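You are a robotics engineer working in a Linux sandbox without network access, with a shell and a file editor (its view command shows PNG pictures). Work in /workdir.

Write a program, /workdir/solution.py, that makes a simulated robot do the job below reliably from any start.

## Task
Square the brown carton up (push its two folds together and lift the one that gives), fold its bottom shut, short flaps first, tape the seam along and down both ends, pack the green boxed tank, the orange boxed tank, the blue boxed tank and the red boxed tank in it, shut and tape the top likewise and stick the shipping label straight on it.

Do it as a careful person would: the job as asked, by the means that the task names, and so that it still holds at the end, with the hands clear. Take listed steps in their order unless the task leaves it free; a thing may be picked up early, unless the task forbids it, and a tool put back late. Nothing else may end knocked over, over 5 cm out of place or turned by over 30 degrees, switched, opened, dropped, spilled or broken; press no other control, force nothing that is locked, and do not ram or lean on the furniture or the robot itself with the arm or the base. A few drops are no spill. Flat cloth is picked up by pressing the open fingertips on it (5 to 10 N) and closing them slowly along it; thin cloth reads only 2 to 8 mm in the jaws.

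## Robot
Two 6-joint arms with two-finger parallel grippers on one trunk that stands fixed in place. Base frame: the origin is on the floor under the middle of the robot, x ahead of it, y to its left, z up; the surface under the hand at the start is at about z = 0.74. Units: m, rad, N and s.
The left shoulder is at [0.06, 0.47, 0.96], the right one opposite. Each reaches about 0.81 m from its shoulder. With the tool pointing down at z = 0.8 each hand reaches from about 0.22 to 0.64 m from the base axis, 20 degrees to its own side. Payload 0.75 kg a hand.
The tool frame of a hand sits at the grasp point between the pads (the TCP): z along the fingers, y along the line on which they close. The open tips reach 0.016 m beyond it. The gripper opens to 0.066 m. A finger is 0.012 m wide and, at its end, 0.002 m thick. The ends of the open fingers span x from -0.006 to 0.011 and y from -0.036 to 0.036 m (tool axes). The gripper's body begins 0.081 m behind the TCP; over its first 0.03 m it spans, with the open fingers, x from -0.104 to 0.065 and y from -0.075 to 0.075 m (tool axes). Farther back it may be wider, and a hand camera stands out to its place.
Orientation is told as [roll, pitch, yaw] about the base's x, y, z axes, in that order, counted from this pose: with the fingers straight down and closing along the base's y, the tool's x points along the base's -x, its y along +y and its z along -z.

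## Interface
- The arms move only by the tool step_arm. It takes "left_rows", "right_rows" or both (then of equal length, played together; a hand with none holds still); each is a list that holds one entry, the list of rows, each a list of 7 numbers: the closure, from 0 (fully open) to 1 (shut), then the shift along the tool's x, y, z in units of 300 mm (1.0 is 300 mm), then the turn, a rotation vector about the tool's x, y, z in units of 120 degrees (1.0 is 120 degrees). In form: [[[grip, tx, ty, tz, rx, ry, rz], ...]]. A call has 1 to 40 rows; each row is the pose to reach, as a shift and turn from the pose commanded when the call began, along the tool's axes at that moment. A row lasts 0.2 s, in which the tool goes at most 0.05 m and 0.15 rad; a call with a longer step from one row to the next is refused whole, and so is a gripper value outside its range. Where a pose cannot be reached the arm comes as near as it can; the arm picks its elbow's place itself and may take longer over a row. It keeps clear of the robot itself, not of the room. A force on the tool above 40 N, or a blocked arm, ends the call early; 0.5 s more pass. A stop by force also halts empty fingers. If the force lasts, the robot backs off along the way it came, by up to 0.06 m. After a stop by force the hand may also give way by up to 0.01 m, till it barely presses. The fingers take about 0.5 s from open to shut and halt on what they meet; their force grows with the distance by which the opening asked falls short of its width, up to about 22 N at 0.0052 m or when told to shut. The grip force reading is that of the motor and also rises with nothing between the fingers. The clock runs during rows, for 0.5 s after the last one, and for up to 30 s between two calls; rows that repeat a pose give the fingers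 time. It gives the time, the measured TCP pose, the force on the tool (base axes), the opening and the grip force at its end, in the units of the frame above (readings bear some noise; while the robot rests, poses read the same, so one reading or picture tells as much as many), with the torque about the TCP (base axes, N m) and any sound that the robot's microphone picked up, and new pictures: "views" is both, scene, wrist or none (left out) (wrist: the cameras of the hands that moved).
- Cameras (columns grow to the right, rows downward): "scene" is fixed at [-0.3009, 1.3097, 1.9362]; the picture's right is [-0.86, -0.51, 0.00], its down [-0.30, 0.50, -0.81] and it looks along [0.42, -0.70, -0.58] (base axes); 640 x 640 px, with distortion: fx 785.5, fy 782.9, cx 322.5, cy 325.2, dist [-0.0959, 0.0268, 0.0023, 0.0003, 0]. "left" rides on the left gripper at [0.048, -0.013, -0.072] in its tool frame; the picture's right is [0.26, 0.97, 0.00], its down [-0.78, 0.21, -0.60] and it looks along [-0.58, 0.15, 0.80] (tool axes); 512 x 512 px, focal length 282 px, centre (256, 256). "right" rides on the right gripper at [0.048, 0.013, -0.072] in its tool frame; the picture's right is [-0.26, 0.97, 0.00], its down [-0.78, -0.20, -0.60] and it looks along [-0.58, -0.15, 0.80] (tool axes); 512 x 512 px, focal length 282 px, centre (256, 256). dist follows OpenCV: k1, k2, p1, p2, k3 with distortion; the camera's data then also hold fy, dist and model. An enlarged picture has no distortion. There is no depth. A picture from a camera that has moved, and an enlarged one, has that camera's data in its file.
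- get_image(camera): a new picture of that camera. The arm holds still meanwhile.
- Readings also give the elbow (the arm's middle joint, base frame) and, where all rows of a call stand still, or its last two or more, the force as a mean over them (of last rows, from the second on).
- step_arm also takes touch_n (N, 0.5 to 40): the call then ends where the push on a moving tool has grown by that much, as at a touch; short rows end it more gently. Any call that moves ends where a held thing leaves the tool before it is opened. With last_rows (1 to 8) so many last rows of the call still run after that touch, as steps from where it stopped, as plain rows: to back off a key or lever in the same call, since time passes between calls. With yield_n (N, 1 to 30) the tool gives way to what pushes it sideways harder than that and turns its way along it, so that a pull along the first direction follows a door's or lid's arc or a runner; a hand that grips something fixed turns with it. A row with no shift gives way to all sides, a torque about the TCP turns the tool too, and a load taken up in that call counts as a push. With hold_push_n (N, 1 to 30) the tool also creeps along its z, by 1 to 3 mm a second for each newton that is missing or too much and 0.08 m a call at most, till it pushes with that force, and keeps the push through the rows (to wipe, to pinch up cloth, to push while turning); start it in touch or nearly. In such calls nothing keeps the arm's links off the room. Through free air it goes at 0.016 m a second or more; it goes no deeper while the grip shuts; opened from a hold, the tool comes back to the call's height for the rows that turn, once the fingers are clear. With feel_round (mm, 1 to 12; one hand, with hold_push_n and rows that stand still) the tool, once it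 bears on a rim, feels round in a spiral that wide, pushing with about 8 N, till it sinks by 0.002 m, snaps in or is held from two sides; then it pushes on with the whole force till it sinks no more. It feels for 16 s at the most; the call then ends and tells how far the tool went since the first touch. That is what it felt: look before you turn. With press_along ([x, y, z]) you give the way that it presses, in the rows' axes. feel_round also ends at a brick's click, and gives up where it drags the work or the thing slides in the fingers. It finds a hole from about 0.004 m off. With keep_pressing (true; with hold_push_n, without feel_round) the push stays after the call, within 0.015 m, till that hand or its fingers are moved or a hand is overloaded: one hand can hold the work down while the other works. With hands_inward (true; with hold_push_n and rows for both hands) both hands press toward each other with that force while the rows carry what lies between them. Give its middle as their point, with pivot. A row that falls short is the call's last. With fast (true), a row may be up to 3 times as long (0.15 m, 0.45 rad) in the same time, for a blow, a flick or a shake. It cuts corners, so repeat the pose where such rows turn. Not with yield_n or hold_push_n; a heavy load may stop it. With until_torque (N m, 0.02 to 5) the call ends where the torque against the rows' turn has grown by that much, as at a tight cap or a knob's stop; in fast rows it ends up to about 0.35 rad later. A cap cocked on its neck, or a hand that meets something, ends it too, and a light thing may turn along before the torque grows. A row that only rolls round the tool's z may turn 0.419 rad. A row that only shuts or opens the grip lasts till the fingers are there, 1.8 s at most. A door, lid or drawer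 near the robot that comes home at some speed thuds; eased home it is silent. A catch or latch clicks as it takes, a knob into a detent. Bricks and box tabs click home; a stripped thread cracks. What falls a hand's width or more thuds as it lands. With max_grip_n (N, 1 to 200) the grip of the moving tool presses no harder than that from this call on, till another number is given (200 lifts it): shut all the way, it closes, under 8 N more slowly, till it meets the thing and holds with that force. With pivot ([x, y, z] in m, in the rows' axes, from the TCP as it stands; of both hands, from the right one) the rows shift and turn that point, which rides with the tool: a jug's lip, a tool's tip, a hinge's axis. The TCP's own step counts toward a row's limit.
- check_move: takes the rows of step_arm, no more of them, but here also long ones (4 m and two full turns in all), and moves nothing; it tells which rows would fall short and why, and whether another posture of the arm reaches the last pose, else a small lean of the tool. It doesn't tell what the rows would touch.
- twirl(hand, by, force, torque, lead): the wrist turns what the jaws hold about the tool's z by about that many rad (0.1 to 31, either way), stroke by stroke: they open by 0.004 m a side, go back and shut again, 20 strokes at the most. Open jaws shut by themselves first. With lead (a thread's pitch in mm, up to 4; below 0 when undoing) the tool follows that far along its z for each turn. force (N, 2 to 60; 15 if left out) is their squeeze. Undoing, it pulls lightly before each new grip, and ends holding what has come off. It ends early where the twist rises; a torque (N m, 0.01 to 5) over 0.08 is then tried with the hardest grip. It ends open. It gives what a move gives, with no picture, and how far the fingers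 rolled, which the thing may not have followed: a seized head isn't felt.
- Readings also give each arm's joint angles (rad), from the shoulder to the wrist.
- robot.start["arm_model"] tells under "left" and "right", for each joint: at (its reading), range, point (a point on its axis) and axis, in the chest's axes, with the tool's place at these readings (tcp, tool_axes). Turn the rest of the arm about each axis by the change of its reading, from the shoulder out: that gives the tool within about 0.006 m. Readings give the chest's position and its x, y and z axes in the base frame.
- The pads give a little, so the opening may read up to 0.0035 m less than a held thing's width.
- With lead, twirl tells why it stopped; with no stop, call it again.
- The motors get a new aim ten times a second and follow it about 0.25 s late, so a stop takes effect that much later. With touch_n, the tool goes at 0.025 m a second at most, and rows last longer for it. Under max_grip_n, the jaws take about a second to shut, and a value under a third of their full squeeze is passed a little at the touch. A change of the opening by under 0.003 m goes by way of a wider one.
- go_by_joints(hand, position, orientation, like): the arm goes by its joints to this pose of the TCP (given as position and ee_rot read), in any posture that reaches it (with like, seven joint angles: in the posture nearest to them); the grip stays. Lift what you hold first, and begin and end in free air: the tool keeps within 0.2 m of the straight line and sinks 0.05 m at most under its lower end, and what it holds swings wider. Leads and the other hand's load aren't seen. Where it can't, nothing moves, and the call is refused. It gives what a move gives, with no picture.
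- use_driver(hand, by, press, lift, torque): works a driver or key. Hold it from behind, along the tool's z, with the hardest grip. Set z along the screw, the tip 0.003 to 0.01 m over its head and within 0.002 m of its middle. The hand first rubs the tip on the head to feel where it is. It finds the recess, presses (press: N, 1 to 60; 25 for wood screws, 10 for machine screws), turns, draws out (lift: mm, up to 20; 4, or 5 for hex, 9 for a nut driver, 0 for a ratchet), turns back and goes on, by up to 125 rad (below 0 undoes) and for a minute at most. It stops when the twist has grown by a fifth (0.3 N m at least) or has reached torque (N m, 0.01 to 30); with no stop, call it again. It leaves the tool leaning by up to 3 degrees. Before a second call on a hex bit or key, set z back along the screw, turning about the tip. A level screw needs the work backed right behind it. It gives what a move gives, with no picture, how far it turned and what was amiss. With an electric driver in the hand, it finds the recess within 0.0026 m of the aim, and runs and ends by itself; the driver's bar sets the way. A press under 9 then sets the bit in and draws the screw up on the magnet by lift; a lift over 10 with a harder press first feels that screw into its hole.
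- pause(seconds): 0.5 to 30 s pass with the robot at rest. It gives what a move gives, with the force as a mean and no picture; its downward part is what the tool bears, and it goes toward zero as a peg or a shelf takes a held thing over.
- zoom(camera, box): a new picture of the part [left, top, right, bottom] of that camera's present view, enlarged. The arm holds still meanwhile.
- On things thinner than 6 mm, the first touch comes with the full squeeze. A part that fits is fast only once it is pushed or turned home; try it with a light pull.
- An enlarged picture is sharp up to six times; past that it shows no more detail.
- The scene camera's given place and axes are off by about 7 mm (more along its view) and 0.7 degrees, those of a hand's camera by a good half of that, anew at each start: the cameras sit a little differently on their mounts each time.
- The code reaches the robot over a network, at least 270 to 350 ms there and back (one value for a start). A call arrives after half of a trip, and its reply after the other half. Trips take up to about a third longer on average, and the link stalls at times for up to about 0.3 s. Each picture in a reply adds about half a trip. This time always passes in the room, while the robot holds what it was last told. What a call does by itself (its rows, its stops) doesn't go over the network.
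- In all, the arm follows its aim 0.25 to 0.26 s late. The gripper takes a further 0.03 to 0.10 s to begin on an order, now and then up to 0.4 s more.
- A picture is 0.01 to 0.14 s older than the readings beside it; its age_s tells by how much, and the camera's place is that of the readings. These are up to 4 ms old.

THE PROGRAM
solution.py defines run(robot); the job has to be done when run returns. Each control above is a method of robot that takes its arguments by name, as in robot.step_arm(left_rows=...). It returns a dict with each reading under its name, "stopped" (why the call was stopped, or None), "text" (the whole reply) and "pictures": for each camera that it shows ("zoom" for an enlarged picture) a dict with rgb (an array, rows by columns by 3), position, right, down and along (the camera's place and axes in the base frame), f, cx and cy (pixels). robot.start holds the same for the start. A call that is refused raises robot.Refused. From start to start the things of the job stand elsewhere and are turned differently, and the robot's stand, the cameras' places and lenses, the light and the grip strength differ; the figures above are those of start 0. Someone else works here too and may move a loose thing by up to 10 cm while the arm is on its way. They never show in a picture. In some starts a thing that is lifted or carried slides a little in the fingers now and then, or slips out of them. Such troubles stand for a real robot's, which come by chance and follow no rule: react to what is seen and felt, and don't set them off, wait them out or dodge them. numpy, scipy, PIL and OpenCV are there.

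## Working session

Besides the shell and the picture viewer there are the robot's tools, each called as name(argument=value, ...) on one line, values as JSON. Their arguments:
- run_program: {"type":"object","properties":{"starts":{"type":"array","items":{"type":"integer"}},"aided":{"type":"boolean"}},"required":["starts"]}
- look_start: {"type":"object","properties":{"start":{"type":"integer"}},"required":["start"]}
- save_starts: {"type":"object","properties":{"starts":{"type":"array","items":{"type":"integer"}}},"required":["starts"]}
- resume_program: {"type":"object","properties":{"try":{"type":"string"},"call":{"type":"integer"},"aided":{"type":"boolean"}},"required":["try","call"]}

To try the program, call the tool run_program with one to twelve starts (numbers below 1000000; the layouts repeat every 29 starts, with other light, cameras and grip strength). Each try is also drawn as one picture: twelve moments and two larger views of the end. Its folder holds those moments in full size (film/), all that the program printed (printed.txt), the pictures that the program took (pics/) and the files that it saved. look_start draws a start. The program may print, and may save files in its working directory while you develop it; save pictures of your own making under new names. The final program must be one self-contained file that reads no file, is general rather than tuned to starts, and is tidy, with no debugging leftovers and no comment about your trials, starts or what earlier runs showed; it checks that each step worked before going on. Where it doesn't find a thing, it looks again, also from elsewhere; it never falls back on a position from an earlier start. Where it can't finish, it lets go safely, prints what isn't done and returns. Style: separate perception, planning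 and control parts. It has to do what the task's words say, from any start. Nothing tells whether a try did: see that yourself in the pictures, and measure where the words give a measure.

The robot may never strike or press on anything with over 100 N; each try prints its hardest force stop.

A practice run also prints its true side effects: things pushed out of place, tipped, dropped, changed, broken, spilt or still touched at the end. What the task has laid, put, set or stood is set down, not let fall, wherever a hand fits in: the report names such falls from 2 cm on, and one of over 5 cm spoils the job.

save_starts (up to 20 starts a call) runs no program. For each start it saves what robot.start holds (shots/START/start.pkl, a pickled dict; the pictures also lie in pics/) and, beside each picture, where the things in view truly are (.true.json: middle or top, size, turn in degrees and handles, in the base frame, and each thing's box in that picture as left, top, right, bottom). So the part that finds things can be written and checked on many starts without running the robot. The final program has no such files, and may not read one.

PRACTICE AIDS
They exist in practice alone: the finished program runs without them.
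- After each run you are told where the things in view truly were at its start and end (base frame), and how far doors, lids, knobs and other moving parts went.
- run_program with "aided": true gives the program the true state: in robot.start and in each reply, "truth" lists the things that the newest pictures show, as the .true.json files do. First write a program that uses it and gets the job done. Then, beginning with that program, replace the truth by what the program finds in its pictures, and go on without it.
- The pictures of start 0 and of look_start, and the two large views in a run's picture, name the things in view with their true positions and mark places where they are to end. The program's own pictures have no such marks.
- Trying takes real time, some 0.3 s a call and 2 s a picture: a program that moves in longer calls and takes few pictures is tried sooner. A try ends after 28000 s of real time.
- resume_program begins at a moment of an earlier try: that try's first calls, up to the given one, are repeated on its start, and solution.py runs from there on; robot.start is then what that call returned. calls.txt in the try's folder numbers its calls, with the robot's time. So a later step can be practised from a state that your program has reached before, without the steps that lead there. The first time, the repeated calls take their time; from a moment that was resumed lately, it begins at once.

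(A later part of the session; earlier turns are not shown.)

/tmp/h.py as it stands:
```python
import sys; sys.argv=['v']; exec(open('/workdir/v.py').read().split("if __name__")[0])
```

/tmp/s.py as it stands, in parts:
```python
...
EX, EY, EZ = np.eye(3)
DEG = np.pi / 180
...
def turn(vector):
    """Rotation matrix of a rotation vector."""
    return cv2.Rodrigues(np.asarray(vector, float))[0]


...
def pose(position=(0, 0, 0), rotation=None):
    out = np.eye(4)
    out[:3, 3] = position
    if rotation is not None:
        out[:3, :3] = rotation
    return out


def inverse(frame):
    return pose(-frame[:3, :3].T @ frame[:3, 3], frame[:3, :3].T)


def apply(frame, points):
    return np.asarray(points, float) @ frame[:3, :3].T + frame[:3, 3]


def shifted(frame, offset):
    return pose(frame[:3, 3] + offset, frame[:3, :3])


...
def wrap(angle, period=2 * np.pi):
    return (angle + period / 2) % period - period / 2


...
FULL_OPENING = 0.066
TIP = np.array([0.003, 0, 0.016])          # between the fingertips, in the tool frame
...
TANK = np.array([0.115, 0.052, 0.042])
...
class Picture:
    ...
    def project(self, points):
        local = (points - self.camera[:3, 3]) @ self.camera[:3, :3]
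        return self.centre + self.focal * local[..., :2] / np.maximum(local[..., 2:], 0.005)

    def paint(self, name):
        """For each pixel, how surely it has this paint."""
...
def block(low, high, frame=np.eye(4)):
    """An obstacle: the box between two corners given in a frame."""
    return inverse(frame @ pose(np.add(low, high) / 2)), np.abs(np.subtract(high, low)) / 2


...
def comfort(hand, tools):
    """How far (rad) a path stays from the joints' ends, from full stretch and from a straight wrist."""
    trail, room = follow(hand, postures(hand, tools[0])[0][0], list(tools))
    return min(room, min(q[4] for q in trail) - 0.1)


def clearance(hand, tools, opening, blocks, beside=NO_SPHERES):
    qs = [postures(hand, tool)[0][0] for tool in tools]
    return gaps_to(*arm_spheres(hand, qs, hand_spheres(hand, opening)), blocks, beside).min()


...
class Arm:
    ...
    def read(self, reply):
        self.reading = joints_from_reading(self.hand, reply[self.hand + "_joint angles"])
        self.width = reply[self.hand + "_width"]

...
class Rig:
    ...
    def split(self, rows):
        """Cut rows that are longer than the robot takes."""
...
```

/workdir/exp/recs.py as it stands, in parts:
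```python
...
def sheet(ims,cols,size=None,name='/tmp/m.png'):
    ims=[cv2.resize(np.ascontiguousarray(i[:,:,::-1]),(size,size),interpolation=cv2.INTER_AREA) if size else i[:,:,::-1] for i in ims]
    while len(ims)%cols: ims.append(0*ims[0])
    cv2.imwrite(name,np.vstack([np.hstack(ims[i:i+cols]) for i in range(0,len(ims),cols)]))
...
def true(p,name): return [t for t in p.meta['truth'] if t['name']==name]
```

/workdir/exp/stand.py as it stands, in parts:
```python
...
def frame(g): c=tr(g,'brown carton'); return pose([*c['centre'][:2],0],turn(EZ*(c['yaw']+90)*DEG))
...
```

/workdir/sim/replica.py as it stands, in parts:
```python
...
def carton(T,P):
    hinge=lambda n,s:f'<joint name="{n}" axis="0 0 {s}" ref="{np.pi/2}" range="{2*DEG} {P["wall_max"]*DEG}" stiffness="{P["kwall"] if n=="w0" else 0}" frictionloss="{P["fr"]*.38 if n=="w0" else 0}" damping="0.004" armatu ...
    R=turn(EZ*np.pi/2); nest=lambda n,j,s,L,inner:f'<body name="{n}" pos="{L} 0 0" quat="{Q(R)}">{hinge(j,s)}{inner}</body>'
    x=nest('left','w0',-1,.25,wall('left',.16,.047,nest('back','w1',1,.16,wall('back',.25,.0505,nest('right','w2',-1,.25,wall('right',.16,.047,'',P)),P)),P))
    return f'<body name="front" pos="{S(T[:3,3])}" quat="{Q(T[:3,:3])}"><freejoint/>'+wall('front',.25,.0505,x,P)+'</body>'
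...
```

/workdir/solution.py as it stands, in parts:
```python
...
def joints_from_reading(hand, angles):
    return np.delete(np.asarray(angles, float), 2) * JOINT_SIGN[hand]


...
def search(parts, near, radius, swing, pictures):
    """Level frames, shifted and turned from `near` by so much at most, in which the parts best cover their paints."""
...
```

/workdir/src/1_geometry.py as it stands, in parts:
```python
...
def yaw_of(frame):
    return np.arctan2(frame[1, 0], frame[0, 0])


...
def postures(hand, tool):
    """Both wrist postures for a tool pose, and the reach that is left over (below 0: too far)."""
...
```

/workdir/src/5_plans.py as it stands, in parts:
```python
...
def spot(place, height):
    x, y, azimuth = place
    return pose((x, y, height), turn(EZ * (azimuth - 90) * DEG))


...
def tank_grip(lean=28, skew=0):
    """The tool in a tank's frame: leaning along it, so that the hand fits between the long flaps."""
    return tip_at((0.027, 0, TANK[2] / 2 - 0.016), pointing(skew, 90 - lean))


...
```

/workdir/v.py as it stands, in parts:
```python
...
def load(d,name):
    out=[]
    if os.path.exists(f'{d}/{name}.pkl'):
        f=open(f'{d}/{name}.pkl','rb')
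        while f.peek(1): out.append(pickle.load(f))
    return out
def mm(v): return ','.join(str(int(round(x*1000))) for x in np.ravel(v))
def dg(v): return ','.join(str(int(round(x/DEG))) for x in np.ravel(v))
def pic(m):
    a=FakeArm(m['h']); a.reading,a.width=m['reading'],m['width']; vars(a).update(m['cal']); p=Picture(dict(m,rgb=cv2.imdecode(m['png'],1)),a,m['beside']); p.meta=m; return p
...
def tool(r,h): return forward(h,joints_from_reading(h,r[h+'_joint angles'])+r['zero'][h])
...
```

```bash
cd /workdir; cat src/3_perception.py; ./v.py seen 062:44 ''
```

```text
# ======================================================================
# Perception: pictures and the fitting of shapes
# ======================================================================

CARD_COLOUR = np.array([160, 132, 95])
PAINTS = {  # hue and its spread (degrees), range of saturation, range of brightness
    "card": (34, 13, (0.29, 2), (30, 999)),
    "lit card": (34, 13, (0.29, 2), (112, 999)),
    "tape": (32, 11, (0.58, 2), (30, 999)),
    "plastic": (2, 13, (0.4, 2), (45, 999)),
    "white": (0, 999, (-1, 0.17), (140, 999)),
    "feeder": (0, 999, (-1, 0.3), (20, 125)),
    "dark": (0, 999, (-1, 2), (-99, 88)),
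}
TANK_TOPS = {  # hue, its spread and the least chroma of each tank's lit face
    "green": (102, 30, 17), "orange": (29, 10, 84), "blue": (218, 14, 35), "red": (5, 13, 55)}


def within(value, low, high, softness):
    return np.clip(np.minimum(value - low, high - value) / softness + 0.5, 0, 1)


def sample(image, pixels):
    """Values of an image at an array of pixels; 0 outside it."""
    grid = np.asarray(pixels, np.float32).reshape(len(pixels), -1, 2)
    return cv2.remap(image, grid, None, cv2.INTER_LINEAR).reshape(pixels.shape[:-1] + image.shape[2:])


def colour_gain(images):
    """Factors for red, green and blue that undo a camera's cast, from pictures that show much card."""
    pixels = np.vstack([cv2.resize(image, (128, 128), interpolation=cv2.INTER_AREA) for image in images]).astype(np.float32)
    hue, saturation, value = cv2.split(cv2.cvtColor(pixels, cv2.COLOR_RGB2HSV))
    card = (np.abs(hue - 34) < 16) & (saturation > 0.22) & (value > 60)
    card = cv2.erode(card.astype(np.uint8), np.ones((7, 7))) > 0
    return CARD_COLOUR / np.median(pixels[card], axis=0) if card.sum() > 300 else np.ones(3)


class Picture:
    """A hand camera's picture; `beside` are the spheres of the other arm, which may be in the way."""

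    def __init__(self, data, arm, beside):
        self.arm, self.reading, self.width, self.beside = arm, arm.reading, arm.width, beside
        self.raw, self.focal, self.centre = data["rgb"], data["f"], np.array([data["cx"], data["cy"]]) - 0.5
        self.develop()

    def develop(self):
        """Work the picture up with the arm's present calibration."""
        tool = forward(self.arm.hand, self.reading + self.arm.zero)
        self.camera = tool @ self.arm.mount
        self.rgb = cv2.GaussianBlur((self.raw * self.arm.gain).astype(np.float32), (0, 0), 0.7)
        self.hsv, self.masks = cv2.split(cv2.cvtColor(self.rgb, cv2.COLOR_RGB2HSV)), {}
        robot = np.zeros(self.raw.shape[:2], np.uint8)
        for _, corners in finger_parts(self.width, 0.075):
            cv2.fillConvexPoly(robot, cv2.convexHull(self.project(apply(tool, corners)).astype(np.int32)), 1)
        centres, radii = self.beside
        for pixel, depth, radius in zip(self.project(centres), self.depth(centres), radii):
            if depth > radius:
                cv2.circle(robot, pixel.astype(int).tolist(), int(1.3 * self.focal * radius / depth), 1, -1)
        grey = (self.hsv[2] < 115) & (self.hsv[1] * self.hsv[2] < 14)
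        hidden = cv2.dilate(robot, np.ones((17, 17))) & grey
        self.clear = 1 - cv2.dilate(hidden, np.ones((5, 5))).astype(np.float32)

    def depth(self, points):
        return (points - self.camera[:3, 3]) @ self.camera[:3, 2]

    def project(self, points):
        local = (points - self.camera[:3, 3]) @ self.camera[:3, :3]
        return self.centre + self.focal * local[..., :2] / np.maximum(local[..., 2:], 0.005)

    def paint(self, name):
        """For each pixel, how surely it has this paint."""
        if name in TANK_TOPS and name not in self.masks:
            self.masks[name] = self.lit_faces(*TANK_TOPS[name])
        if name not in self.masks:
            hue, spread, saturation, value = PAINTS[name]
            self.masks[name] = (within(wrap(self.hsv[0] - hue, 360), -spread, spread, 5)
                                * within(self.hsv[1], *saturation, 0.08) * within(self.hsv[2], *value, 20))
        return self.masks[name]

    def lit_faces(self, hue, spread, least):
        """The most colourful faces of a hue, with their print filled in."""
        chroma = self.hsv[1] * self.hsv[2] * (np.abs(wrap(self.hsv[0] - hue, 360)) < spread)
        lit = chroma > np.maximum(least, 0.68 * cv2.dilate(cv2.blur(chroma, (3, 3)), np.ones((91, 91))))
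        lit = cv2.morphologyEx(cv2.medianBlur(lit.astype(np.uint8), 3), cv2.MORPH_CLOSE, np.ones((7, 7)))
        for contour in cv2.findContours(lit, cv2.RETR_EXTERNAL, cv2.CHAIN_APPROX_SIMPLE)[0]:
            cv2.fillConvexPoly(lit, cv2.convexHull(contour), 1)
        return lit.astype(np.float32)

    def edges(self, paint, pixels, normals, reach):
        """Along each outward normal: how far off the paint ends, whether it does, and whether the view is clear."""
        steps = np.arange(-reach - 3, reach + 3.1, 0.5)
        grid = pixels[:, None] + steps[:, None] * normals[:, None]
        colour, inside, clear = (sample(image, grid) for image in (self.rgb, self.paint(paint), self.clear))
        if paint == "dark":
            clear[:] = 1
        ends = np.clip(inside[:, :-12] - inside[:, 12:], 0, 1) * clear[:, :-12] * clear[:, 12:]
        slope = np.linalg.norm(colour[:, 7:-5] - colour[:, 5:-7], axis=2)
        peak = np.zeros(slope.shape, bool)
        peak[:, 1:-1] = (slope[:, 1:-1] > slope[:, :-2]) & (slope[:, 1:-1] >= slope[:, 2:])
        merit = (peak & (ends > 0.5) & (slope > 3)) * slope ** 0.3 * (1 - 0.4 * np.abs(steps[6:-6]) / reach)
        best, rows = np.clip(merit.argmax(axis=1), 1, None), np.arange(len(pixels))
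        before, top, after = (slope[rows, best + k] for k in (-1, 0, 1))
        offsets = steps[6 + best] + 0.25 * (after - before) / np.maximum(2 * top - before - after, 1e-3)
        return offsets, merit.max(axis=1) > 0, clear[:, len(steps) // 2 - 6:len(steps) // 2 + 7].min(axis=1) > 0.9


def outline(parts, picture):
    """Spots on the outline of placed parts: their paints, their shares of all corners, their outward normals."""
    corners = np.vstack([part for _, part in parts])
    pixels, depths = picture.project(corners), picture.depth(corners)
    spots, hulls, first = [], [], 0
    for paint, part in parts:
        ring = first + cv2.convexHull(pixels[first:first + len(part)].astype(np.float32), returnPoints=False)[:, 0]
        first += len(part)
        sides = pixels[np.roll(ring, -1)] - pixels[ring]
        lengths = np.linalg.norm(sides, axis=1) + 1e-9
        normals = sides[:, ::-1] * (1, -1) / lengths[:, None]
        hulls.append((paint, normals, (normals * pixels[ring]).sum(axis=1)))
        for a, b, length, normal in zip(ring, np.roll(ring, -1), lengths, normals):
            count = min(int(length / 5 + 0.3), 80) * (min(depths[a], depths[b]) > 0.01)
            for share in (np.arange(count) + 0.5) / max(count, 1):
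                spots.append((paint, a, b, share * depths[a] / (share * depths[a] + (1 - share) * depths[b]), normal))
    if not spots:
        return np.zeros(0, str), np.zeros((0, len(corners))), np.zeros((0, 2))
    paints, a, b, share, normals = map(np.array, zip(*spots))
    shares = np.eye(len(corners))[a] * (1 - share[:, None]) + np.eye(len(corners))[b] * share[:, None]
    places, keep = picture.project(shares @ corners), np.ones(len(spots), bool)
    for paint, outward, limits in hulls:
        for step in (0.3, 2, 5):
            keep &= (paints != paint) | (((places + step * normals) @ outward.T - limits).max(axis=1) > 0)
    return paints[keep], shares[keep], normals[keep]


class Sighting:
    """Where a thing was seen and in what form; `support` is the share of its visible outline that was found."""

    def __init__(self, frame, form, support, count, information):
        self.frame, self.form, self.support, self.count, self.information = frame, form, support, count, information
        self.good = support > 0.55 and count > 30


def fit(model, frame, form, spread, pictures, reaches=(14, 9, 5, 3, 2)):
    """Move and form a model till its outline lies on the edges of its paints.

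    spread: how unsure the guess is, for shifts and turns in its own frame and then for its form.
    """
    free = np.flatnonzero(spread)
    scale = np.diag(np.asarray(spread, float))[free]

    def state(x):
        change = x @ scale
        return frame @ pose(change[:3], turn(change[3:6])), form + change[6:]

    def placed(x):
        where, shape = state(x)
        return [(paint, apply(where, corners)) for paint, corners in model(shape)]

    x, prior = np.zeros(len(free)), np.eye(len(free))
    for reach in reaches:
        parts = placed(x)
        corners = np.array([np.vstack([part for _, part in placed(x + 1e-3 * nudge)]) for nudge in np.vstack([0 * x, prior])])
        slopes, offsets, visible = np.zeros((0, len(x))), np.zeros(0), 0
        for picture in pictures:
            paints, shares, normals = outline(parts, picture)
            pixels = picture.project(shares @ corners)
            moves = 1e3 * ((pixels[1:] - pixels[0]) * normals).sum(axis=2).T
            for paint in np.unique(paints):
                own = paints == paint
                offset, found, clear = picture.edges(paint, pixels[0, own], normals[own], reach)
                slopes, offsets = np.vstack([slopes, moves[own][found]]), np.r_[offsets, offset[found]]
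                visible += (found | clear).sum()
        step = 0 * x
        for width in reach * np.array([2, 1, 0.5, 0.3, 0.3]):
            weights = 1 / (1 + ((offsets - slopes @ step) / width) ** 2) / (0.5 + reach / 4) ** 2
            information = slopes.T * weights @ slopes
            step = np.linalg.solve(information + prior, slopes.T @ (weights * offsets) - x)
        x = x + step
    count = int((np.abs(offsets - slopes @ step) < 1.8).sum())
    back = np.linalg.pinv(scale)
    return Sighting(*state(x), count / max(visible, 1), count, back @ information @ back.T)


def probes(parts, paint):
    """Points on the parts of a paint, and a ring of points round their top."""
    own = [corners[::1 + 2 * (len(corners) // 24)] for name, corners in parts if name == paint]
    inside = [part.mean(axis=0) + share * (part - part.mean(axis=0)) for part in own for share in (0.45, 0.85)]
    low, high = np.vstack(own).min(axis=0), np.vstack(own).max(axis=0)
    ring = [(low + share * (high - low)) * along + beyond * (1 - along - EZ) + high * EZ
            for share in (0.1, 0.5, 0.9) for along in (EX, EY) for beyond in (low - 0.01, high + 0.01)]
    return np.unique(np.vstack(inside).round(3), axis=0)[::1 + len(own) // 4], np.array(ring)


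def search(parts, near, radius, swing, pictures):
    """Level frames, shifted and turned from `near` by so much at most, in which the parts best cover their paints."""
    steps, yaws = np.arange(-radius, radius + 1e-6, 0.01), yaw_of(near) + np.linspace(-swing, swing, 15)
    places = near[:3, 3] + np.array(np.meshgrid(steps, steps, [0])).reshape(3, -1).T
    merits = np.zeros((len(yaws), len(places)))
    for paint in {name for name, _ in parts}:
        for picture in pictures:
            mask = cv2.blur(cv2.morphologyEx(picture.paint(paint), cv2.MORPH_CLOSE, np.ones((7, 7))), (7, 7))
            evidence = (mask - 0.4) * picture.clear
            for points, weight in zip(probes(parts, paint), (1, -0.6)):
                for merit, yaw in zip(merits, yaws):
                    merit += weight * sample(evidence, picture.project(places[:, None] + points @ turn(yaw * EZ).T)).mean(axis=1)
    while merits.max() > -np.inf:
        turned, placed = np.unravel_index(merits.argmax(), merits.shape)
        yield pose(places[placed], turn(yaws[turned] * EZ))
        merits[max(turned - 1, 0):turned + 2, np.linalg.norm(places - places[placed], axis=1) < 0.025] = -np.inf


def locate(model, near, pictures, form=(), unsure=(), radius=0.13, swing=0.6, context=None):
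    """The best sighting of a level thing round where it is expected; `context` is a fuller model to search with."""
    form, spread = np.array(form, float), np.r_[0.01, 0.01, 0, 0, 0, 0.1, unsure]
    best = fit(model, near, form, spread, pictures)
    starts = search((context or model)(form), near, radius, swing, pictures)
    for _ in range(8):
        if best.support > 0.75 and best.good:
            break
        best = max(best, fit(model, next(starts), form, spread, pictures), key=lambda seen: seen.count * seen.support)
    return best


def table_edge(pictures):
    """How far ahead of the robot the table begins."""
    xs = np.arange(0.2, 0.45, 0.005)
    points = np.stack(np.meshgrid(xs, np.linspace(-0.4, 0.3, 30), [TABLE], indexing="ij"), axis=-1)[:, :, 0]
    balance = sum(sample(np.sign(picture.hsv[2] - 110) * picture.clear * (1 - picture.paint("card")), picture.project(points)).sum(axis=1)
                  for picture in pictures)
    return xs[np.cumsum(balance).argmin()]


def shows_inside(paint, carton, pictures):
    """Whether a tank's paint is seen on the floor of the open carton."""
    floor = apply(carton, np.array([(x, y, 0) for x in np.linspace(-0.06, 0.06, 13) for y in np.linspace(-0.11, 0.11, 23)]))
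    return any(sample(picture.paint(paint), picture.project(floor)).mean() > 0.06 for picture in pictures)


def untaped_spots(top, pictures):
    """How many spots along the seam and down its ends look no more colourful than the card beside them."""
    spots = [((0, y, 0), EZ) for y in np.linspace(-0.11, 0.11, 12)]
    spots += [((0, side * OUTSIDE[1], z), side * EY) for side in (-1, 1) for z in (-0.014, -0.026, -0.038)]
    count = 0
    for place, normal in spots:
        points, contrasts = apply(top, place + np.outer([-0.011, 0.011, -0.05, 0.05], EX)), []
        for picture in pictures:
            pixels = picture.project(points)
            if unit(picture.camera[:3, 3] - points[0]) @ top[:3, :3] @ normal > 0.3 and sample(picture.clear, pixels).min() > 0.9:
                contrasts.append(sample(picture.hsv[1], pixels) @ (0.5, 0.5, -0.5, -0.5))
        count += max(contrasts, default=1) < 0.08
    return count


# ======================================================================
# Perception: calibration of the arms and their cameras
# ======================================================================

def whitener(information, noise):
    """The matrix that scales the error of a sighting, to which so much noise is added, to unit size."""
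    covariance = np.linalg.inv(information + 1e-2 * np.eye(6)) + np.diag(np.repeat(noise, 3) ** 2)
    return np.linalg.inv(np.linalg.cholesky(covariance))


def seen_from_camera(parts, pictures, spread, reaches):
    """Fit placed parts as a rigid whole; the sighting's frame is their motion in the camera's axes."""
    camera = pictures[0].camera
    local = [(paint, apply(inverse(camera), corners)) for paint, corners in parts]
    seen = fit(lambda form: local, camera, np.zeros(0), np.repeat(spread, 3), pictures, reaches)
    seen.frame = inverse(camera) @ seen.frame
    return seen


def calibrate(arms, pictures, things, rounds):
    """Find the joints' zeros and the cameras' mounts from pictures of the fingers and of things on the table.

    things: (parts, guessed frame) by name. Returns the things' frames, and how many sightings agree for each arm.
    """
    spread = np.r_[np.tile(np.repeat([0.015, 0.035, 0.004, 0.005], 3), 2), np.tile([0.05, 0.05, 0.001, 0.2], len(things))]
    x = np.r_[np.ravel([[arms[hand].zero, offset_of(inverse(CAMERA_MOUNT[hand]) @ arms[hand].mount)] for hand in HANDS]),
              np.zeros(4 * len(things))] / spread

    def unpack(x):
        x = x * spread
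        own = {hand: (part[:6], CAMERA_MOUNT[hand] @ pose(part[6:9], turn(part[9:])))
               for hand, part in zip(HANDS, x[:24].reshape(2, 12))}
        return own, {name: frame @ pose(part[:3], turn(part[3] * EZ))
                     for (name, (_, frame)), part in zip(things.items(), x[24:].reshape(-1, 4))}

    def errors(x, notes):
        own, frames = unpack(x)
        tools = {picture: forward(picture.arm.hand, picture.reading + own[picture.arm.hand][0]) for picture in pictures}
        out = []
        for picture, name, guess, seen, scale in notes:
            camera = tools[picture] @ own[picture.arm.hand][1]
            out.append(scale @ (offset_of(inverse(camera) @ frames.get(name, tools[picture]) @ guess) - seen))
        return np.reshape(out, (-1, 6))

    for widest in rounds:
        notes, frames, reaches = [], unpack(x)[1], [reach for reach in (40, 28, 18, 10, 6, 3, 2) if reach <= widest]
        for picture in pictures:
            targets = [(name, parts, frames[name], (widest * 4e-4, widest * 1e-3), 10) for name, (parts, _) in things.items()]
            targets.append((None, finger_parts(picture.width, 0.04), picture.camera @ inverse(picture.arm.mount), (0.005, 0.006), 100))
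            for name, parts, frame, unsure, overlap in targets:
                seen = seen_from_camera([(paint, apply(frame, corners)) for paint, corners in parts], [picture], unsure, reaches)
                if seen.support > 0.7 and seen.count > 25:
                    notes.append((picture, name, inverse(frame) @ picture.camera, offset_of(seen.frame),
                                  whitener(seen.information / overlap, (0.0007, 0.002))))
        x = least_squares(lambda x: np.r_[errors(x, notes).ravel(), x], x, loss="soft_l1", f_scale=2, max_nfev=10).x
        own, frames = unpack(x)
        for hand, arm in arms.items():
            arm.recalibrate(*own[hand])
        for picture in pictures:
            picture.develop()
    agreeing = [note[0].arm.hand for note, error in zip(notes, errors(x, notes)) if note[1] and np.linalg.norm(error) < 4]
    return frames, {hand: agreeing.count(hand) for hand in HANDS}
44 33 tank_ 0.58/72 404,229,761 -11  | true d-2,0,0 -0
44 33 tank_ 0.30/39 364,343,761 7  | true d0,-1,0 -3
44 39 tank_ 0.42/23 363,343,761 10  | true d-1,-1,0 -0
44 41 tank_ 0.45/54 363,342,761 10  | true d-1,-2,0 -0
44 43 tank_ 0.30/52 363,343,761 8  | true d-1,-1,0 -2
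44 45 tank_ 0.34/61 363,343,761 8  | true d-1,-1,0 -2
```

```bash
cd /workdir; ./v.py calls 062:46 310-322 alwf | cut -c1-170; ./v.py seen 062:46 tank; cat > /tmp/a9.py <<'EOF'
exec(open('/tmp/h.py').read())
d='runs/062_start46'
for r in load(d,'rec'):
    if 309<r['n']<322 and 'left_width' in r:
        T=tool(r,'left'); t=min([t for t in r['truth'] if t['name']=='boxed tank'],key=lambda t:np.linalg.norm(t['centre']-T[:3,3]))
        print(r['n'],r['who'],mm(t['centre']),t['yaw'],mm(apply(T,TIP)),'closing az',dg(np.arctan2(T[1,1],T[0,1])),mm(r['left_width']),r['left_grasp_force'])
d='runs/062_start44'; ims=[]
for m in load(d,'meta'):
    if m['n'] in(31,33,39,41,43,45):
        p=pic(m); print(m['n'],p.arm.gain); c=p.project(np.array([.364,.344,.78])).astype(int); 
        for im in (np.clip(p.rgb,0,255).astype(np.uint8),np.dstack([p.paint('orange')*255]*3).astype(np.uint8)):
            ims.append(cv2.getRectSubPix(im,(150,150),(int(c[0]),int(c[1]))))
sheet(ims[::2]+ims[1::2],len(ims)//2,215)
EOF
python3 /tmp/a9.py
```

```text
# 46
310 503 L-44,-37,203 w66.1 F-9,-10,2  
311 506 L395,68,43 w66.1 F-2,-2,0  
313 514 L397,70,-4 w66.1 F0,-2,2  
314 515 L392,66,-2 w66.1 F1,2,2  
315 515 L395,69,-1 w66.1 F-3,-2,-3  
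316 515 L395,69,-4 w66.1 F2,2,3  
317 516 L393,69,-28 w66.1 F0,1,3  
318 517 L394,68,-28 w54.0 F2,3,2  
319 521 L394,70,33 w54.0 F1,0,-4  
320 68 L393,69,33 w54.0 F0,0,-4  
322 560 L-40,35,194 w53.8 F5,5,-2  
46 33 tank_ 0.91/103 344,276,761 -7  | true d6,-1,0 -0
46 33 tank_ 0.59/79 338,387,761 -8  | true d6,-2,0 -0
46 33 tank_ 1.00/78 484,263,761 -25  | true d5,-1,0 0
46 33 tank_ 1.00/96 482,400,761 -74  | true d6,-2,0 -0
46 291 tank_ 0.99/75 344,274,761 -7 0 | true d6,-3,0 0
46 312 tank_ 1.00/81 338,387,761 -8 0 | true d6,-2,0 0
46 337 tank_ 1.00/92 485,262,761 -25 0 | true d5,-3,0 -0
46 356 tank_ 1.00/83 482,398,761 -74 0 | true d6,-4,0 -0
310 take_tank:503 450,-23,767 87.0 455,-59,997 closing az -3 66 0.0
311 take_tank:506 332,389,761 172.0 365,383,836 closing az 96 66 0.1
313 take_tank:514 332,389,761 172.0 363,385,789 closing az 98 66 0.1
314 take_tank:515 332,389,761 172.0 367,381,791 closing az 97 66 0.1
315 take_tank:515 332,389,761 172.0 365,383,793 closing az 97 66 0.0
316 take_tank:515 332,389,761 172.0 364,384,790 closing az 97 66 0.1
317 take_tank:516 332,389,761 172.0 365,381,766 closing az 97 66 0.0
318 take_tank:517 331,386,761 177.0 365,383,765 closing az 98 54 24.6
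319 take_tank:521 331,386,823 176.0 364,382,827 closing az 97 54 24.7
320 find:68 331,386,824 176.0 364,382,827 closing az 97 54 24.3
31 [0.7692 0.7952 0.8482]
33 [0.7692 0.7952 0.8482]
39 [0.7692 0.7952 0.8482]
41 [0.7692 0.7952 0.8482]
43 [0.7692 0.7952 0.8482]
45 [0.7692 0.7952 0.8482]
```

View /tmp/m.png

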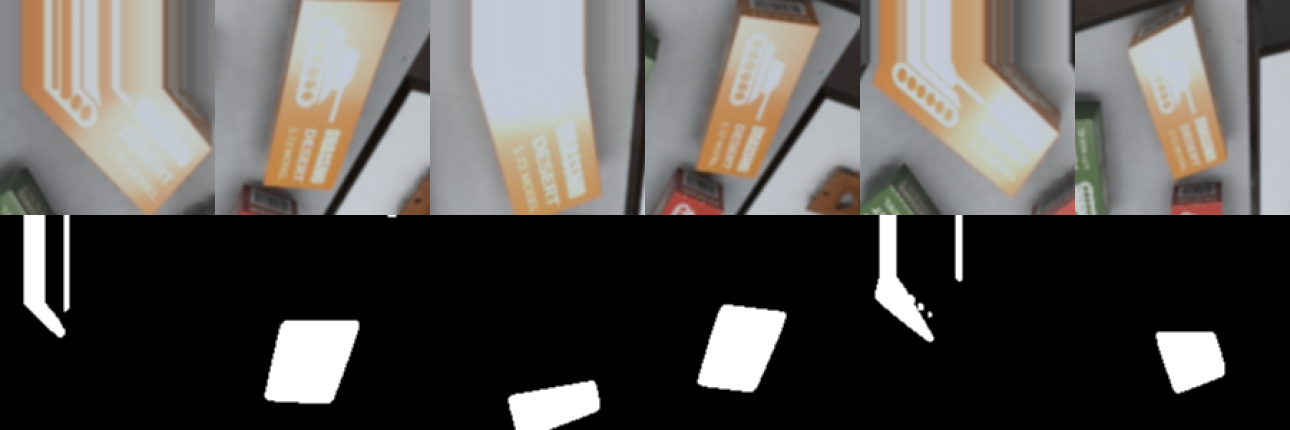

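```bash
cd /workdir; cat exp/recs.py | cut -c1-200; grep -n "def comfort" -A12 src/*.py; grep -n "def vantage" -A26 src/*.py; cat > /tmp/b1.py <<'EOF'
exec(open('/tmp/h.py').read())
import json
L={}
for f in sorted(glob.glob('shots/*/pics/*scene*.true.json')):
    n=int(f.split('/')[1]); T=json.load(open(f)); T=T if isinstance(T,list) else T.get('things',T.get('truth'))
    L[n%29]=[(t['centre'] if 'centre' in t else t['middle'],t['yaw'] if 'yaw' in t else t['turn']) for t in T if t['name']=='boxed tank']
pickle.dump(L,open('/tmp/tanks.pkl','wb'))
for n,ts in sorted(L.items()):
    F=[pose(c,turn(y*DEG*EZ)) for c,y in ts]; o=[]
    for i,tank in enumerate(F):
        blocks=[block(-TANK/2,TANK/2,f) for j,f in enumerate(F) if j!=i]
        def ev(frame,lean,skew):
            tools=[shifted(frame@tank_grip(lean,skew),z*EZ) for z in(.07,0)]; c,g=comfort('left',tools),clearance('left',tools,FULL_OPENING,blocks)
            return min(c,.2)+10*min(g,.005)-.006*(abs(lean-28)+abs(skew)),c,g,lean,skew
        O=[ev(tank@pose(rotation=turn(h*np.pi*EZ)),l,s) for h in(0,1) for l in(28,22,34) for s in(0,-8,8,-15,15)]
        b=max(O); z=max(x for x in O if x[4]==0)
        if b[4] or b[3]!=28: o+=[f'{mm(tank[:2,3])}/{ts[i][1]:.0f} best c{b[1]:.2f} g{b[2]*1000:.0f} l{b[3]} s{b[4]}; straight c{z[1]:.2f} g{z[2]*1000:.0f} l{z[3]} |']
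    print(n,*o)
EOF
python3 /tmp/b1.py
```

```text
import pickle,numpy as np
for _f in sorted(__import__('glob').glob('/workdir/src/*.py'),key=lambda p:p.replace('_','0')): exec(compile(open(_f).read(),_f,'exec'))
np.set_printoptions(precision=4,suppress=True,linewidth=200)
def rotation_from_reading(rpy): return Rotation.from_euler("xyz", rpy).as_matrix() @ TOOL_DOWN
def recs(run):
    f=open(f'/workdir/runs/{run}/rec.pkl','rb'); out=[]
    while True:
        try:
            x=pickle.load(f); out+=x if isinstance(x,list) else [x]
        except EOFError: return out
def with_commands(run):
    cmd={h:None for h in HANDS}
    for r in recs(run):
        a=r.get('args',{}); moved=[]
        if 'cmd' in r and 'tag' in r:
            if r.get('stopped'): return
            if r['tag'] in('move','joints'): r['n']=0; yield r,r['cmd'],list(HANDS)
            continue
        if r.get('call')=='go_by_joints':
            cmd[a['hand']]=pose(a['position'],rotation_from_reading(a['orientation'])); moved=[a['hand']]
        elif r.get('call')=='step_arm':
            for h in HANDS:
                if h+'_rows' in a:
                    row=np.array(a[h+'_rows'][0][-1]); moved.append(h)
                    if cmd[h] is not None: cmd[h]=cmd[h]@pose(row[1:4]*.3,turn(row[4:]*120*DEG))
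                    if r.get('stopped') or 'hold_push_n' in a: cmd[h]=None
            if 'back' in r['text']: cmd={h:None for h in HANDS}
        yield r,dict(cmd),moved
def cams(run):
    f=open(f'/workdir/runs/{run}/cams.pkl','rb'); out=[]
    while True:
        try: out.append(pickle.load(f))
        except EOFError: return out
def hit(c,u,v,n,d):
    r=c['cam'][:3,:3]@[(u-c['cx'])/c['f'],(v-c['cy'])/c['f'],1]; o=c['cam'][:3,3]
    return o+r*(d-o@n)/(r@n)
import glob,json
def metas(run):
    f=open(f'/workdir/runs/{run}/meta.pkl','rb'); out=[]
    files=sorted((p for p in glob.glob(f'/workdir/runs/{run}/pics/*.png') if '/000_' not in p and p.endswith(('left.png','right.png'))),key=lambda p:int(p.split('/')[-1].split('_')[0]))
    while True:
        try: m=pickle.load(f)
        except EOFError: return out
        while np.abs(json.load(open(files[0][:-3]+'json'))['position']-m['position']).max()>1e-4: files.pop(0)
        m['file']=files.pop(0); out.append(m)
def rgb(m): return cv2.imread(m['file'])[:,:,::-1].copy()
def sheet(ims,cols,size=None,name='/tmp/m.png'):
    ims=[cv2.resize(np.ascontiguousarray(i[:,:,::-1]),(size,size),interpolation=cv2.INTER_AREA) if size else i[:,:,::-1] for i in ims]
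    while len(ims)%cols: ims.append(0*ims[0])
    cv2.imwrite(name,np.vstack([np.hstack(ims[i:i+cols]) for i in range(0,len(ims),cols)]))
class FakeArm:
    def __init__(s,h): s.hand=h; s.zero=np.zeros(6); s.mount=CAMERA_MOUNT[h]; s.gain=np.ones(3)
    def recalibrate(s,z,m): s.zero,s.mount=z,m
def pictures_of(run):
    arms={h:FakeArm(h) for h in HANDS}; out=[]
    for m in metas(run):
        a=arms[m['h']]; a.reading,a.width=m['reading'],m['width']; vars(a).update(m.get('cal',{}))
        p=Picture(dict(m,rgb=rgb(m)),a,m.get('beside',(np.zeros((0,3)),[]))); p.meta=m; out.append(p)
    return arms,out
def draw(p,parts,frame=np.eye(4),im=None,k=1):
    im=cv2.resize(np.clip(p.rgb*(.6+.4*p.clear[...,None])+40*(1-p.clear[...,None])*EZ,0,255).astype(np.uint8),None,fx=k,fy=k) if im is None else im
    parts=[(a,apply(frame,c)) for a,c in parts]; paints,sh,n=outline(parts,p); px=p.project(sh@np.vstack([c for _,c in parts]))
    for a in set(paints):
        o,f,c=p.edges(a,px[paints==a],n[paints==a],2)
        for u,ff,cc in zip(px[paints==a],f,c): cv2.circle(im,np.round((u+.5)*k-.5).astype(int).tolist(),1,(0,255,0) if ff else (255,0,0) if cc else (0,160,255),-1)
    return im
def true(p,name): return [t for t in p.meta['truth'] if t['name']==name]
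src/4_travel.py:118:def comfort(hand, tools):
src/4_travel.py-119-    """How far (rad) a path stays from the joints' ends, from full stretch and from a straight wrist."""
src/4_travel.py-120-    trail, room = follow(hand, postures(hand, tools[0])[0][0], list(tools))
src/4_travel.py-121-    return min(room, min(q[4] for q in trail) - 0.1)
src/4_travel.py-122-
src/4_travel.py-123-
src/4_travel.py-124-def clearance(hand, tools, opening, blocks, beside=NO_SPHERES):
src/4_travel.py-125-    qs = [postures(hand, tool)[0][0] for tool in tools]
src/4_travel.py-126-    return gaps_to(*arm_spheres(hand, qs, hand_spheres(hand, opening)), blocks, beside).min()
src/4_travel.py-127-
src/4_travel.py-128-
src/4_travel.py-129-def vantage(hand, target, view, blocks, beside):
src/4_travel.py-130-    """A tool pose from which the hand's camera sees a target, about as wished: azimuth, dip, distance and spin."""
src/4_travel.py:129:def vantage(hand, target, view, blocks, beside):
src/4_travel.py-130-    """A tool pose from which the hand's camera sees a target, about as wished: azimuth, dip, distance and spin."""
src/4_travel.py-131-    mount, random = CAMERA_MOUNT[hand], np.random.default_rng(0)
src/4_travel.py-132-    for k in range(400):
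src/4_travel.py-133-        azimuth, dip, distance, spin = view + random.normal(size=4) * (20, 8, 0.04, 25) * k / 100
src/4_travel.py-134-        rotation = pointing(azimuth, dip, spin) @ axes(mount[:3, :3] @ (0, -0.35, 1), x=EX).T
src/4_travel.py-135-        tool = pose(target - distance * heading(azimuth * DEG, dip * DEG) - rotation @ mount[:3, 3], rotation)
src/4_travel.py-136-        if comfort(hand, [tool]) > 0.15 and clearance(hand, [tool], FULL_OPENING, blocks, beside) > 0.025:
src/4_travel.py-137-            return tool
src/4_travel.py-138-    return None
0 482,330/173 best c0.25 g40 l22 s0; straight c0.25 g40 l22 |
1
2
3
4 482,366/4 best c0.26 g19 l22 s0; straight c0.26 g19 l22 |
5 360,294/-15 best c0.20 g53 l34 s8; straight c0.07 g34 l28 | 354,436/13 best c0.17 g48 l34 s0; straight c0.17 g48 l34 |
6 374,346/-15 best c0.19 g50 l34 s15; straight c0.03 g39 l22 | 493,450/-168 best c0.24 g7 l22 s0; straight c0.24 g7 l22 |
7 497,370/2 best c0.27 g17 l22 s0; straight c0.27 g17 l22 |
8
9 350,370/-2 best c0.23 g12 l34 s8; straight c0.14 g14 l34 |
10
11
12 418,271/143 best c0.17 g41 l22 s0; straight c0.17 g41 l22 | 632,414/84 best c0.21 g28 l28 s-8; straight c0.14 g29 l28 |
13
14
15 512,340/-6 best c0.30 g42 l22 s0; straight c0.30 g42 l22 |
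16 357,273/-12 best c0.22 g19 l28 s8; straight c0.14 g22 l28 |
17 332,389/172 best c0.17 g25 l28 s15; straight c-0.01 g29 l28 | 479,264/-25 best c0.28 g34 l22 s0; straight c0.28 g34 l22 |
18 314,117/139 best c0.24 g42 l22 s0; straight c0.24 g42 l22 | 350,261/-52 best c0.21 g54 l34 s-8; straight c0.08 g48 l28 |
```

```bash
cd /workdir; sed -n '/^# Geometry: the arms\|^SHOULDER/,$p' src/1_geometry.py | cut -c1-170; grep -n "def follow" -A16 src/4_travel.py; cat > /tmp/b2.py <<'EOF'
exec(open('/tmp/h.py').read())
for c,y in (((.332,.389,.761),172),((.374,.346,.761),-15),((.36,.294,.761),-15)):
  tank=pose(c,turn(y*DEG*EZ))
  for h in(0,1):
    for l in(10,22,28,34):
        fr=tank@pose(rotation=turn(h*np.pi*EZ)); tools=[shifted(fr@tank_grip(l,0),z*EZ) for z in(.07,0)]
        print(c,dg(yaw_of(fr)),l,f"{comfort('left',tools):.2f}",*[dg(postures('left',t)[0][0]) for t in tools])
EOF
python3 /tmp/b2.py
```

```text
SHOULDER = {"left": np.array([0.06, 0.47, 0.96]), "right": np.array([0.06, -0.47, 0.96])}
UPPER_ARM, ELBOW_BEND, FOREARM, HAND_LENGTH = 0.30585, 0.19596, 0.3, 0.1997
JOINT_LOW = np.array([-3.054, -1.815, 0.2, -3.054, -1.832, -3.054])
JOINT_HIGH = np.array([3.054, 1.221, 3.106, 3.054, 2.199, 3.054])
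JOINT_SIGN = {"left": np.array([-1, 1, 1, -1, 1, -1]), "right": np.ones(6)}
JOINT_AXIS = (EZ, EY, EY, EZ, EY, EZ)
LINK = (np.zeros(3), UPPER_ARM * np.array([np.sin(ELBOW_BEND), 0, np.cos(ELBOW_BEND)]),
        FOREARM * EZ, np.zeros(3), np.zeros(3), HAND_LENGTH * EZ)
CAMERA_MOUNT = {"left": pose([0.0485, -0.013, -0.0725], turn([-0.5437, -0.418, 1.265])),
                "right": pose([0.0482, 0.013, -0.072], turn([-0.4476, -0.5825, 1.76]))}
FULL_OPENING = 0.066
TIP = np.array([0.003, 0, 0.016])          # between the fingertips, in the tool frame
TIP_EDGE = np.array([0.005, 0, 0])         # from there to their edge on the camera's side


def tip_at(place, rotation, edge=0):
    """The tool pose that has the fingertips, or their edge on one side, at a place."""
    return pose(np.asarray(place) - rotation @ (TIP + edge * TIP_EDGE), rotation)


def joints_from_reading(hand, angles):
    return np.delete(np.asarray(angles, float), 2) * JOINT_SIGN[hand]


def joints_to_reading(hand, q):
    return np.insert(q * JOINT_SIGN[hand], 2, 0.0).tolist()


def link_frames(hand, q):
    """Frames of the six links, each at its joint, and that of the tool."""
    position, rotation, frames = SHOULDER[hand], np.eye(3), []
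    for angle, axis, link in zip(q, JOINT_AXIS, LINK):
        rotation = rotation @ turn(axis * angle)
        frames.append(pose(position, rotation))
        position = position + rotation @ link
    return frames + [pose(position, rotation)]


def forward(hand, q):
    return link_frames(hand, q)[-1]


def postures(hand, tool):
    """Both wrist postures for a tool pose, and the reach that is left over (below 0: too far)."""
    wrist = tool[:3, 3] - HAND_LENGTH * tool[:3, 2] - SHOULDER[hand]
    distance = np.linalg.norm(wrist)
    bend = np.arccos(np.clip((distance ** 2 - UPPER_ARM ** 2 - FOREARM ** 2) / (2 * UPPER_ARM * FOREARM), -1, 1))
    lean = np.arctan2(np.hypot(wrist[0], wrist[1]), wrist[2])
    lean -= np.arctan2(FOREARM * np.sin(bend), UPPER_ARM + FOREARM * np.cos(bend))
    arm = [np.arctan2(wrist[1], wrist[0]), lean - ELBOW_BEND, bend + ELBOW_BEND]
    r = (turn(EZ * arm[0]) @ turn(EY * (arm[1] + arm[2]))).T @ tool[:3, :3]
    roll, pitch, spin = np.arctan2(r[1, 2], r[0, 2]), np.arccos(np.clip(r[2, 2], -1, 1)), np.arctan2(r[2, 1], -r[2, 0])
    both = [np.array(arm + [roll, pitch, spin]), np.array(arm + [wrap(roll + np.pi), -pitch, wrap(spin + np.pi)])]
    return both, UPPER_ARM + FOREARM - distance


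def nearest_posture(hand, tool, near):
    """Joint angles for a tool pose that continue from `near`; they may lie out of range."""
    both, spare = postures(hand, tool)
    both = [near + wrap(q - near) for q in both]
    return min(both, key=lambda q: np.abs(q - near).sum()), spare


def joint_room(q):
    return min((q - JOINT_LOW).min(), (JOINT_HIGH - q).min())


def follow(hand, q, tools):
    """Joint angles along a path of tool poses from q on, and the least room (rad) that they leave."""
    trail, room = [], np.inf
    for a, b in zip(tools[:1] + tools, tools):
        count = int(max(np.divide(apart(a, b), (0.04, 0.2)))) + 1
        for k in range(count):
            after, spare = nearest_posture(hand, blend(a, b, (k + 1) / count), q)
            room = min(room, joint_room(after), 10 * spare, 0.9 - np.abs(after - q).max())
            q = after
            trail.append(q)
    return trail, room


TOOL_DOWN = np.diag([-1.0, 1.0, -1.0])


def rotation_to_reading(rotation):
    return Rotation.from_matrix(rotation @ TOOL_DOWN).as_euler("xyz").tolist()
(0.332, 0.389, 0.761) 172 10 0.03 -16,3,131,-2,56,173 -16,15,134,-2,41,173
(0.332, 0.389, 0.761) 172 22 -0.00 -15,11,122,-3,69,174 -15,22,124,-3,56,175
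(0.332, 0.389, 0.761) 172 28 -0.01 -15,15,118,-3,75,175 -15,26,120,-4,63,176
(0.332, 0.389, 0.761) 172 34 -0.02 -15,20,114,-4,80,175 -15,30,115,-4,69,176
(0.332, 0.389, 0.761) -8 10 0.25 -17,1,134,3,36,-11 -17,13,137,4,20,-13
(0.332, 0.389, 0.761) -8 22 -0.03 -18,-4,143,12,20,-21 -18,11,146,70,4,-80
(0.332, 0.389, 0.761) -8 28 -0.26 -19,-6,148,27,12,-37 -19,11,150,149,10,-160
(0.332, 0.389, 0.761) -8 34 -0.17 -21,-6,152,84,7,-94 -21,13,154,160,21,-172
(0.374, 0.346, 0.761) -15 10 0.35 -22,9,123,2,39,-8 -22,19,125,3,26,-9
(0.374, 0.346, 0.761) -15 22 0.03 -23,4,132,8,22,-14 -23,17,135,23,7,-30
(0.374, 0.346, 0.761) -15 28 -0.65 -23,3,137,18,13,-24 -23,16,139,130,5,-137
(0.374, 0.346, 0.761) -15 34 -0.46 -24,2,142,61,6,-69 -24,17,143,160,15,-168
(0.374, 0.346, 0.761) 165 10 0.00 -21,11,119,-1,60,174 -21,21,122,-2,47,175
(0.374, 0.346, 0.761) 165 22 -0.02 -21,19,110,-2,73,175 -21,28,111,-2,62,176
(0.374, 0.346, 0.761) 165 28 -0.02 -20,23,105,-3,80,176 -20,32,106,-3,69,176
(0.374, 0.346, 0.761) 165 34 -0.02 -20,27,100,-3,86,176 -20,36,101,-3,77,176
(0.36, 0.294, 0.761) -15 10 0.37 -31,10,120,4,40,-19 -31,21,123,6,27,-21
(0.36, 0.294, 0.761) -15 22 0.09 -33,6,130,17,24,-32 -33,18,132,37,11,-53
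(0.36, 0.294, 0.761) -15 28 0.06 -34,4,135,32,17,-49 -34,18,136,94,9,-112
(0.36, 0.294, 0.761) -15 34 0.11 -36,4,139,67,12,-84 -36,18,140,133,16,-151
(0.36, 0.294, 0.761) 165 10 0.13 -30,13,117,-3,60,167 -30,22,119,-3,48,167
(0.36, 0.294, 0.761) 165 22 0.09 -28,20,107,-5,74,169 -28,29,109,-6,63,170
(0.36, 0.294, 0.761) 165 28 0.07 -28,24,103,-6,80,170 -28,33,104,-6,70,171
(0.36, 0.294, 0.761) 165 34 0.06 -27,28,98,-7,87,170 -27,37,99,-7,77,171
```

```bash
cd /workdir; cat > /tmp/b3.py <<'EOF'
import sys; runs=sys.argv[1:]
exec(open('/tmp/h.py').read())
for run in runs:
  for d in sorted(glob.glob(f'runs/{run}*')):
    R=[r for r in load(d,'rec') if 'left_width' in r and r['who'].startswith(('stow_tank','sinks'))]
    if not R: continue
    l0=R[0]['who']; o=[]; last=None
    for r in R+[R[0]]:
        if r['who']==l0 and last!=l0 and o:
            c=carton(T); N=inverse(spot((*c[0][:2],c[1]),c[0][2]))
            print(d[14:],*o,*[f"K{mm(p[1])}/{wrap(t['yaw']-c[1]-90,180):.0f}" for t in T if t['name']=='boxed tank' and np.linalg.norm((p:=apply(N,t['centre']))[:2])<.15]); o=[]
        p=apply(inverse(r['carton'])@tool(r,'left'),TIP); T=r['truth']
        if r['who']!=l0 and r['left_width']<.056: o+=['|']*(r['who']!=last)+[mm(p[2])+(f"({r['left_ft_force'][2]:.0f}N)" if r['left_ft_force'][2]>5 else '')]
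        last=r['who']
EOF
python3 /tmp/b3.py 062
```

```text
42 | 32 | 32 26 32 | 11 -6 -21 K-31/0
42 | 32 | 10 -8 -6 -12 -20 K-88/0 K41/-2
42 | 34 | 30 | 10 -9 -13 -10 -12(6N) K-97/3 K94/-4 K-35/-1
42 | 32 | 31 27 29 | 12 -5 -17 K-96/3 K96/-1 K-39/1 K29/1
46 | 33 | 31 | 9 -12 -21 K-33/-1
46 | 34 | 32 32 33 | 18 0 1 -6 -14 K-86/-11 K41/-10
46 | 40 | 42 31 42 | 24 18(10N) K-90/-9 K41/-10 K-28/-2
46 | 31 | 30 33 28 | 20(11N) K-89/-9 K42/-9 K-28/-1 K28/-1
59 | 32 | 30 | 9 -10 -18 K-33/1
59 | 34 | 31 28 30 | 11 -7 -5 -13 -21 K-92/2 K36/-0
59 | 33 | 31 24 31 | 16 -3 -8 -2 -8(6N) K-99/2 K93/-2 K-36/-0
59 | 33 | 30 30 28 | 11 -7 -21 K-99/1 K98/2 K-43/3 K27/-1
60 | 33 | 30 | 9 -12 -20 K-36/0
60 | 33 | 30 29 31 | 13 -5 -3 -13 -21 K-92/2 K35/0
60 | 31 | 31 | 11 -7 -10 -6 -8(7N) K-98/4 K92/-3 K-35/-0
60 | 33 | 31 | 9 -10 -20(5N) K-99/3 K95/-0 K-44/2 K26/-1
65 | 33 | 28 29 32 | 14 -4 -20 K-32/0
65 | 32 | 30 29 29 | 12 -7 -3 -12 -19 K-89/-1 K39/-2
65 | 32 | 32 26 28 | 10 -4 -9 -4 -7(8N) K-97/3 K93/-4 K-32/-1
65 | 41 | 40 38 35 | 19 0 -12 K-97/3 K94/-3 K-32/-1 K30/-1
67 | 33 | 29 33 27 | 10 -12 -22 K-32/-1
67 | 36 | 33 31 33 | 16 -2 -1 -9 -18 K-89/-9 K39/-10
67 | 31 | 11 -7 -11 -7 -6(9N) K-96/-1 K93/-3 K-33/-1
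67 | 33 | 31 | 7 -10 -17(6N) K-97/1 K96/-1 K-40/2 K27/-1
69 | 34 | 28 31 26 | 10 -8 -20 K-31/-0
69 | 32 | 30 30 27 | 11 -11 -4 -11 -20 K-88/2 K40/-0
69 | 32 | 29 29 29 | 12 -7 -10 -4 -6(7N) K-95/2 K93/-4 K-34/0
69 | 31 | 33 28 28 | 11 -8 -17 K-96/2 K94/-2 K-41/-0 K28/-0
74 | 32 | 26 30 36 | 14 -4 -17 K-37/-7
74 | 33 | 31 24 32 | 16 -3 -2 -8 -18 K-95/-1 K35/-2
74 | 32 | 32 29 28 | 9 -8 -11 -7 -10(7N) K-99/2 K92/-4 K-36/-1
74 | 33 | 32 | 7 -12 -20 K-99/2 K97/1 K-43/1 K29/1
```

```bash
cd /workdir; cat > /tmp/b4.py <<'EOF'
import sys; runs=sys.argv[1:]
exec(open('/tmp/h.py').read())
for run in runs:
  for d in sorted(glob.glob(f'runs/{run}*')):
    src=open(d+'/solution.py').read(); J=int(re.search(r'JOBLINE=(\d+)',src).group(1)); lines=src.split('\n')
    R=[r for r in load(d,'rec') if 'left_width' in r]; o=[]; i=0
    while i<len(R):
        w=R[i]['who']
        if ':' in w and 'settle' in lines[J+int(w.split(':')[1])-1] and not w.startswith(('stow','push_f')):
            j=i
            while R[j]['who']==w: j+=1
            h='left' if 'left_rows' in R[i]['args'] else 'right'
            P=np.array([tool(r,h)[:3,3] for r in R[i-1:j]]); Q=np.array([joints_from_reading(h,r[h+'_joint angles']) for r in R[i-1:j]])
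            st=np.linalg.norm(np.diff(P,axis=0),axis=1); o+=[w[:8]+':'+mm(st)]
            if len(st)==3 and st[-1]>.006: print('    ',w,*[mm(x) for x in np.diff(Q,axis=0)],sep=' | ')
            i=j
        else: i+=1
    print(d[14:],*o)
EOF
python3 /tmp/b4.py 062
```

```text
     | take_gun:367 | 0,-7,-7,-47,0,40 | 0,8,18,-11,0,14 | 0,-8,-14,45,2,-37
     | take_label:610 | 9,3,2,-9,12,2 | 1,-14,-11,-2,-7,9 | 0,13,16,4,2,-4
42 set_tank:2 take_tan:5,3 set_tank:5,1,4 take_gun:8,11,8 take_tan:4,3,3 take_tan:4,3,5 take_tan:5,2 take_tan:3,2,4 take_gun:3,3,2 take_lab:4,7,10 take_lab:5 aim_labe:2,5,5
44
46 take_gun:5,4,4 take_tan:2,4,4 take_tan:6,4,3 take_tan:6,4,4
59 take_gun:3 take_tan:2,4,6 take_tan:4 take_tan:2,1,1 take_tan:3 take_gun:5,3 take_lab:3 take_lab:3 aim_labe:4
60 take_tan:3,3,0 take_tan:3,2,2 take_tan:3,1 take_tan:7,2,4 take_gun:4,1,2 take_lab:3,6,1 take_lab:3,4,2 aim_labe:2,1,2
65 take_gun:4,2,3 take_tan:2 take_tan:5,3,4 take_tan:3,2,2 take_tan:3,1 take_gun:5,2,2 take_lab:8,4,4
67 take_gun:7,7,6 take_tan:4,3,3 take_tan:6,1 take_tan:6,6,3 take_tan:4 take_gun:3,2,1 take_lab:6,5,5 take_lab:5,1,5
     | take_tank:515 | -8,7,-18,9,5,-8 | 0,0,19,-9,-5,1 | -2,-5,-12,-5,0,13
69 set_tank:5,3 take_gun:6,4,4 take_tan:3 take_tan:4,3,5 take_tan:7,4,1 take_tan:5,7,8 take_gun:3,2,3 take_gun:5,3,4 take_lab:8,4,3 aim_labe:5,3,2
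     | set_tank_down:527 | -6,-4,-12,-4,9,7 | 0,-2,19,7,-14,-5 | 6,-1,-11,5,2,-14
     | take_tank:515 | 0,-12,-14,-7,5,-2 | 2,2,19,5,-7,4 | 0,10,-16,19,5,-14
74 take_tan:5,5,4 take_tan:2,6,5 set_tank:7,6,6 take_gun:7,6,6 take_tan:10,9,6 take_tan:8,4 take_tan:4,4,5 take_gun:6,4,2 take_lab:1,4,6 take_lab:3
```

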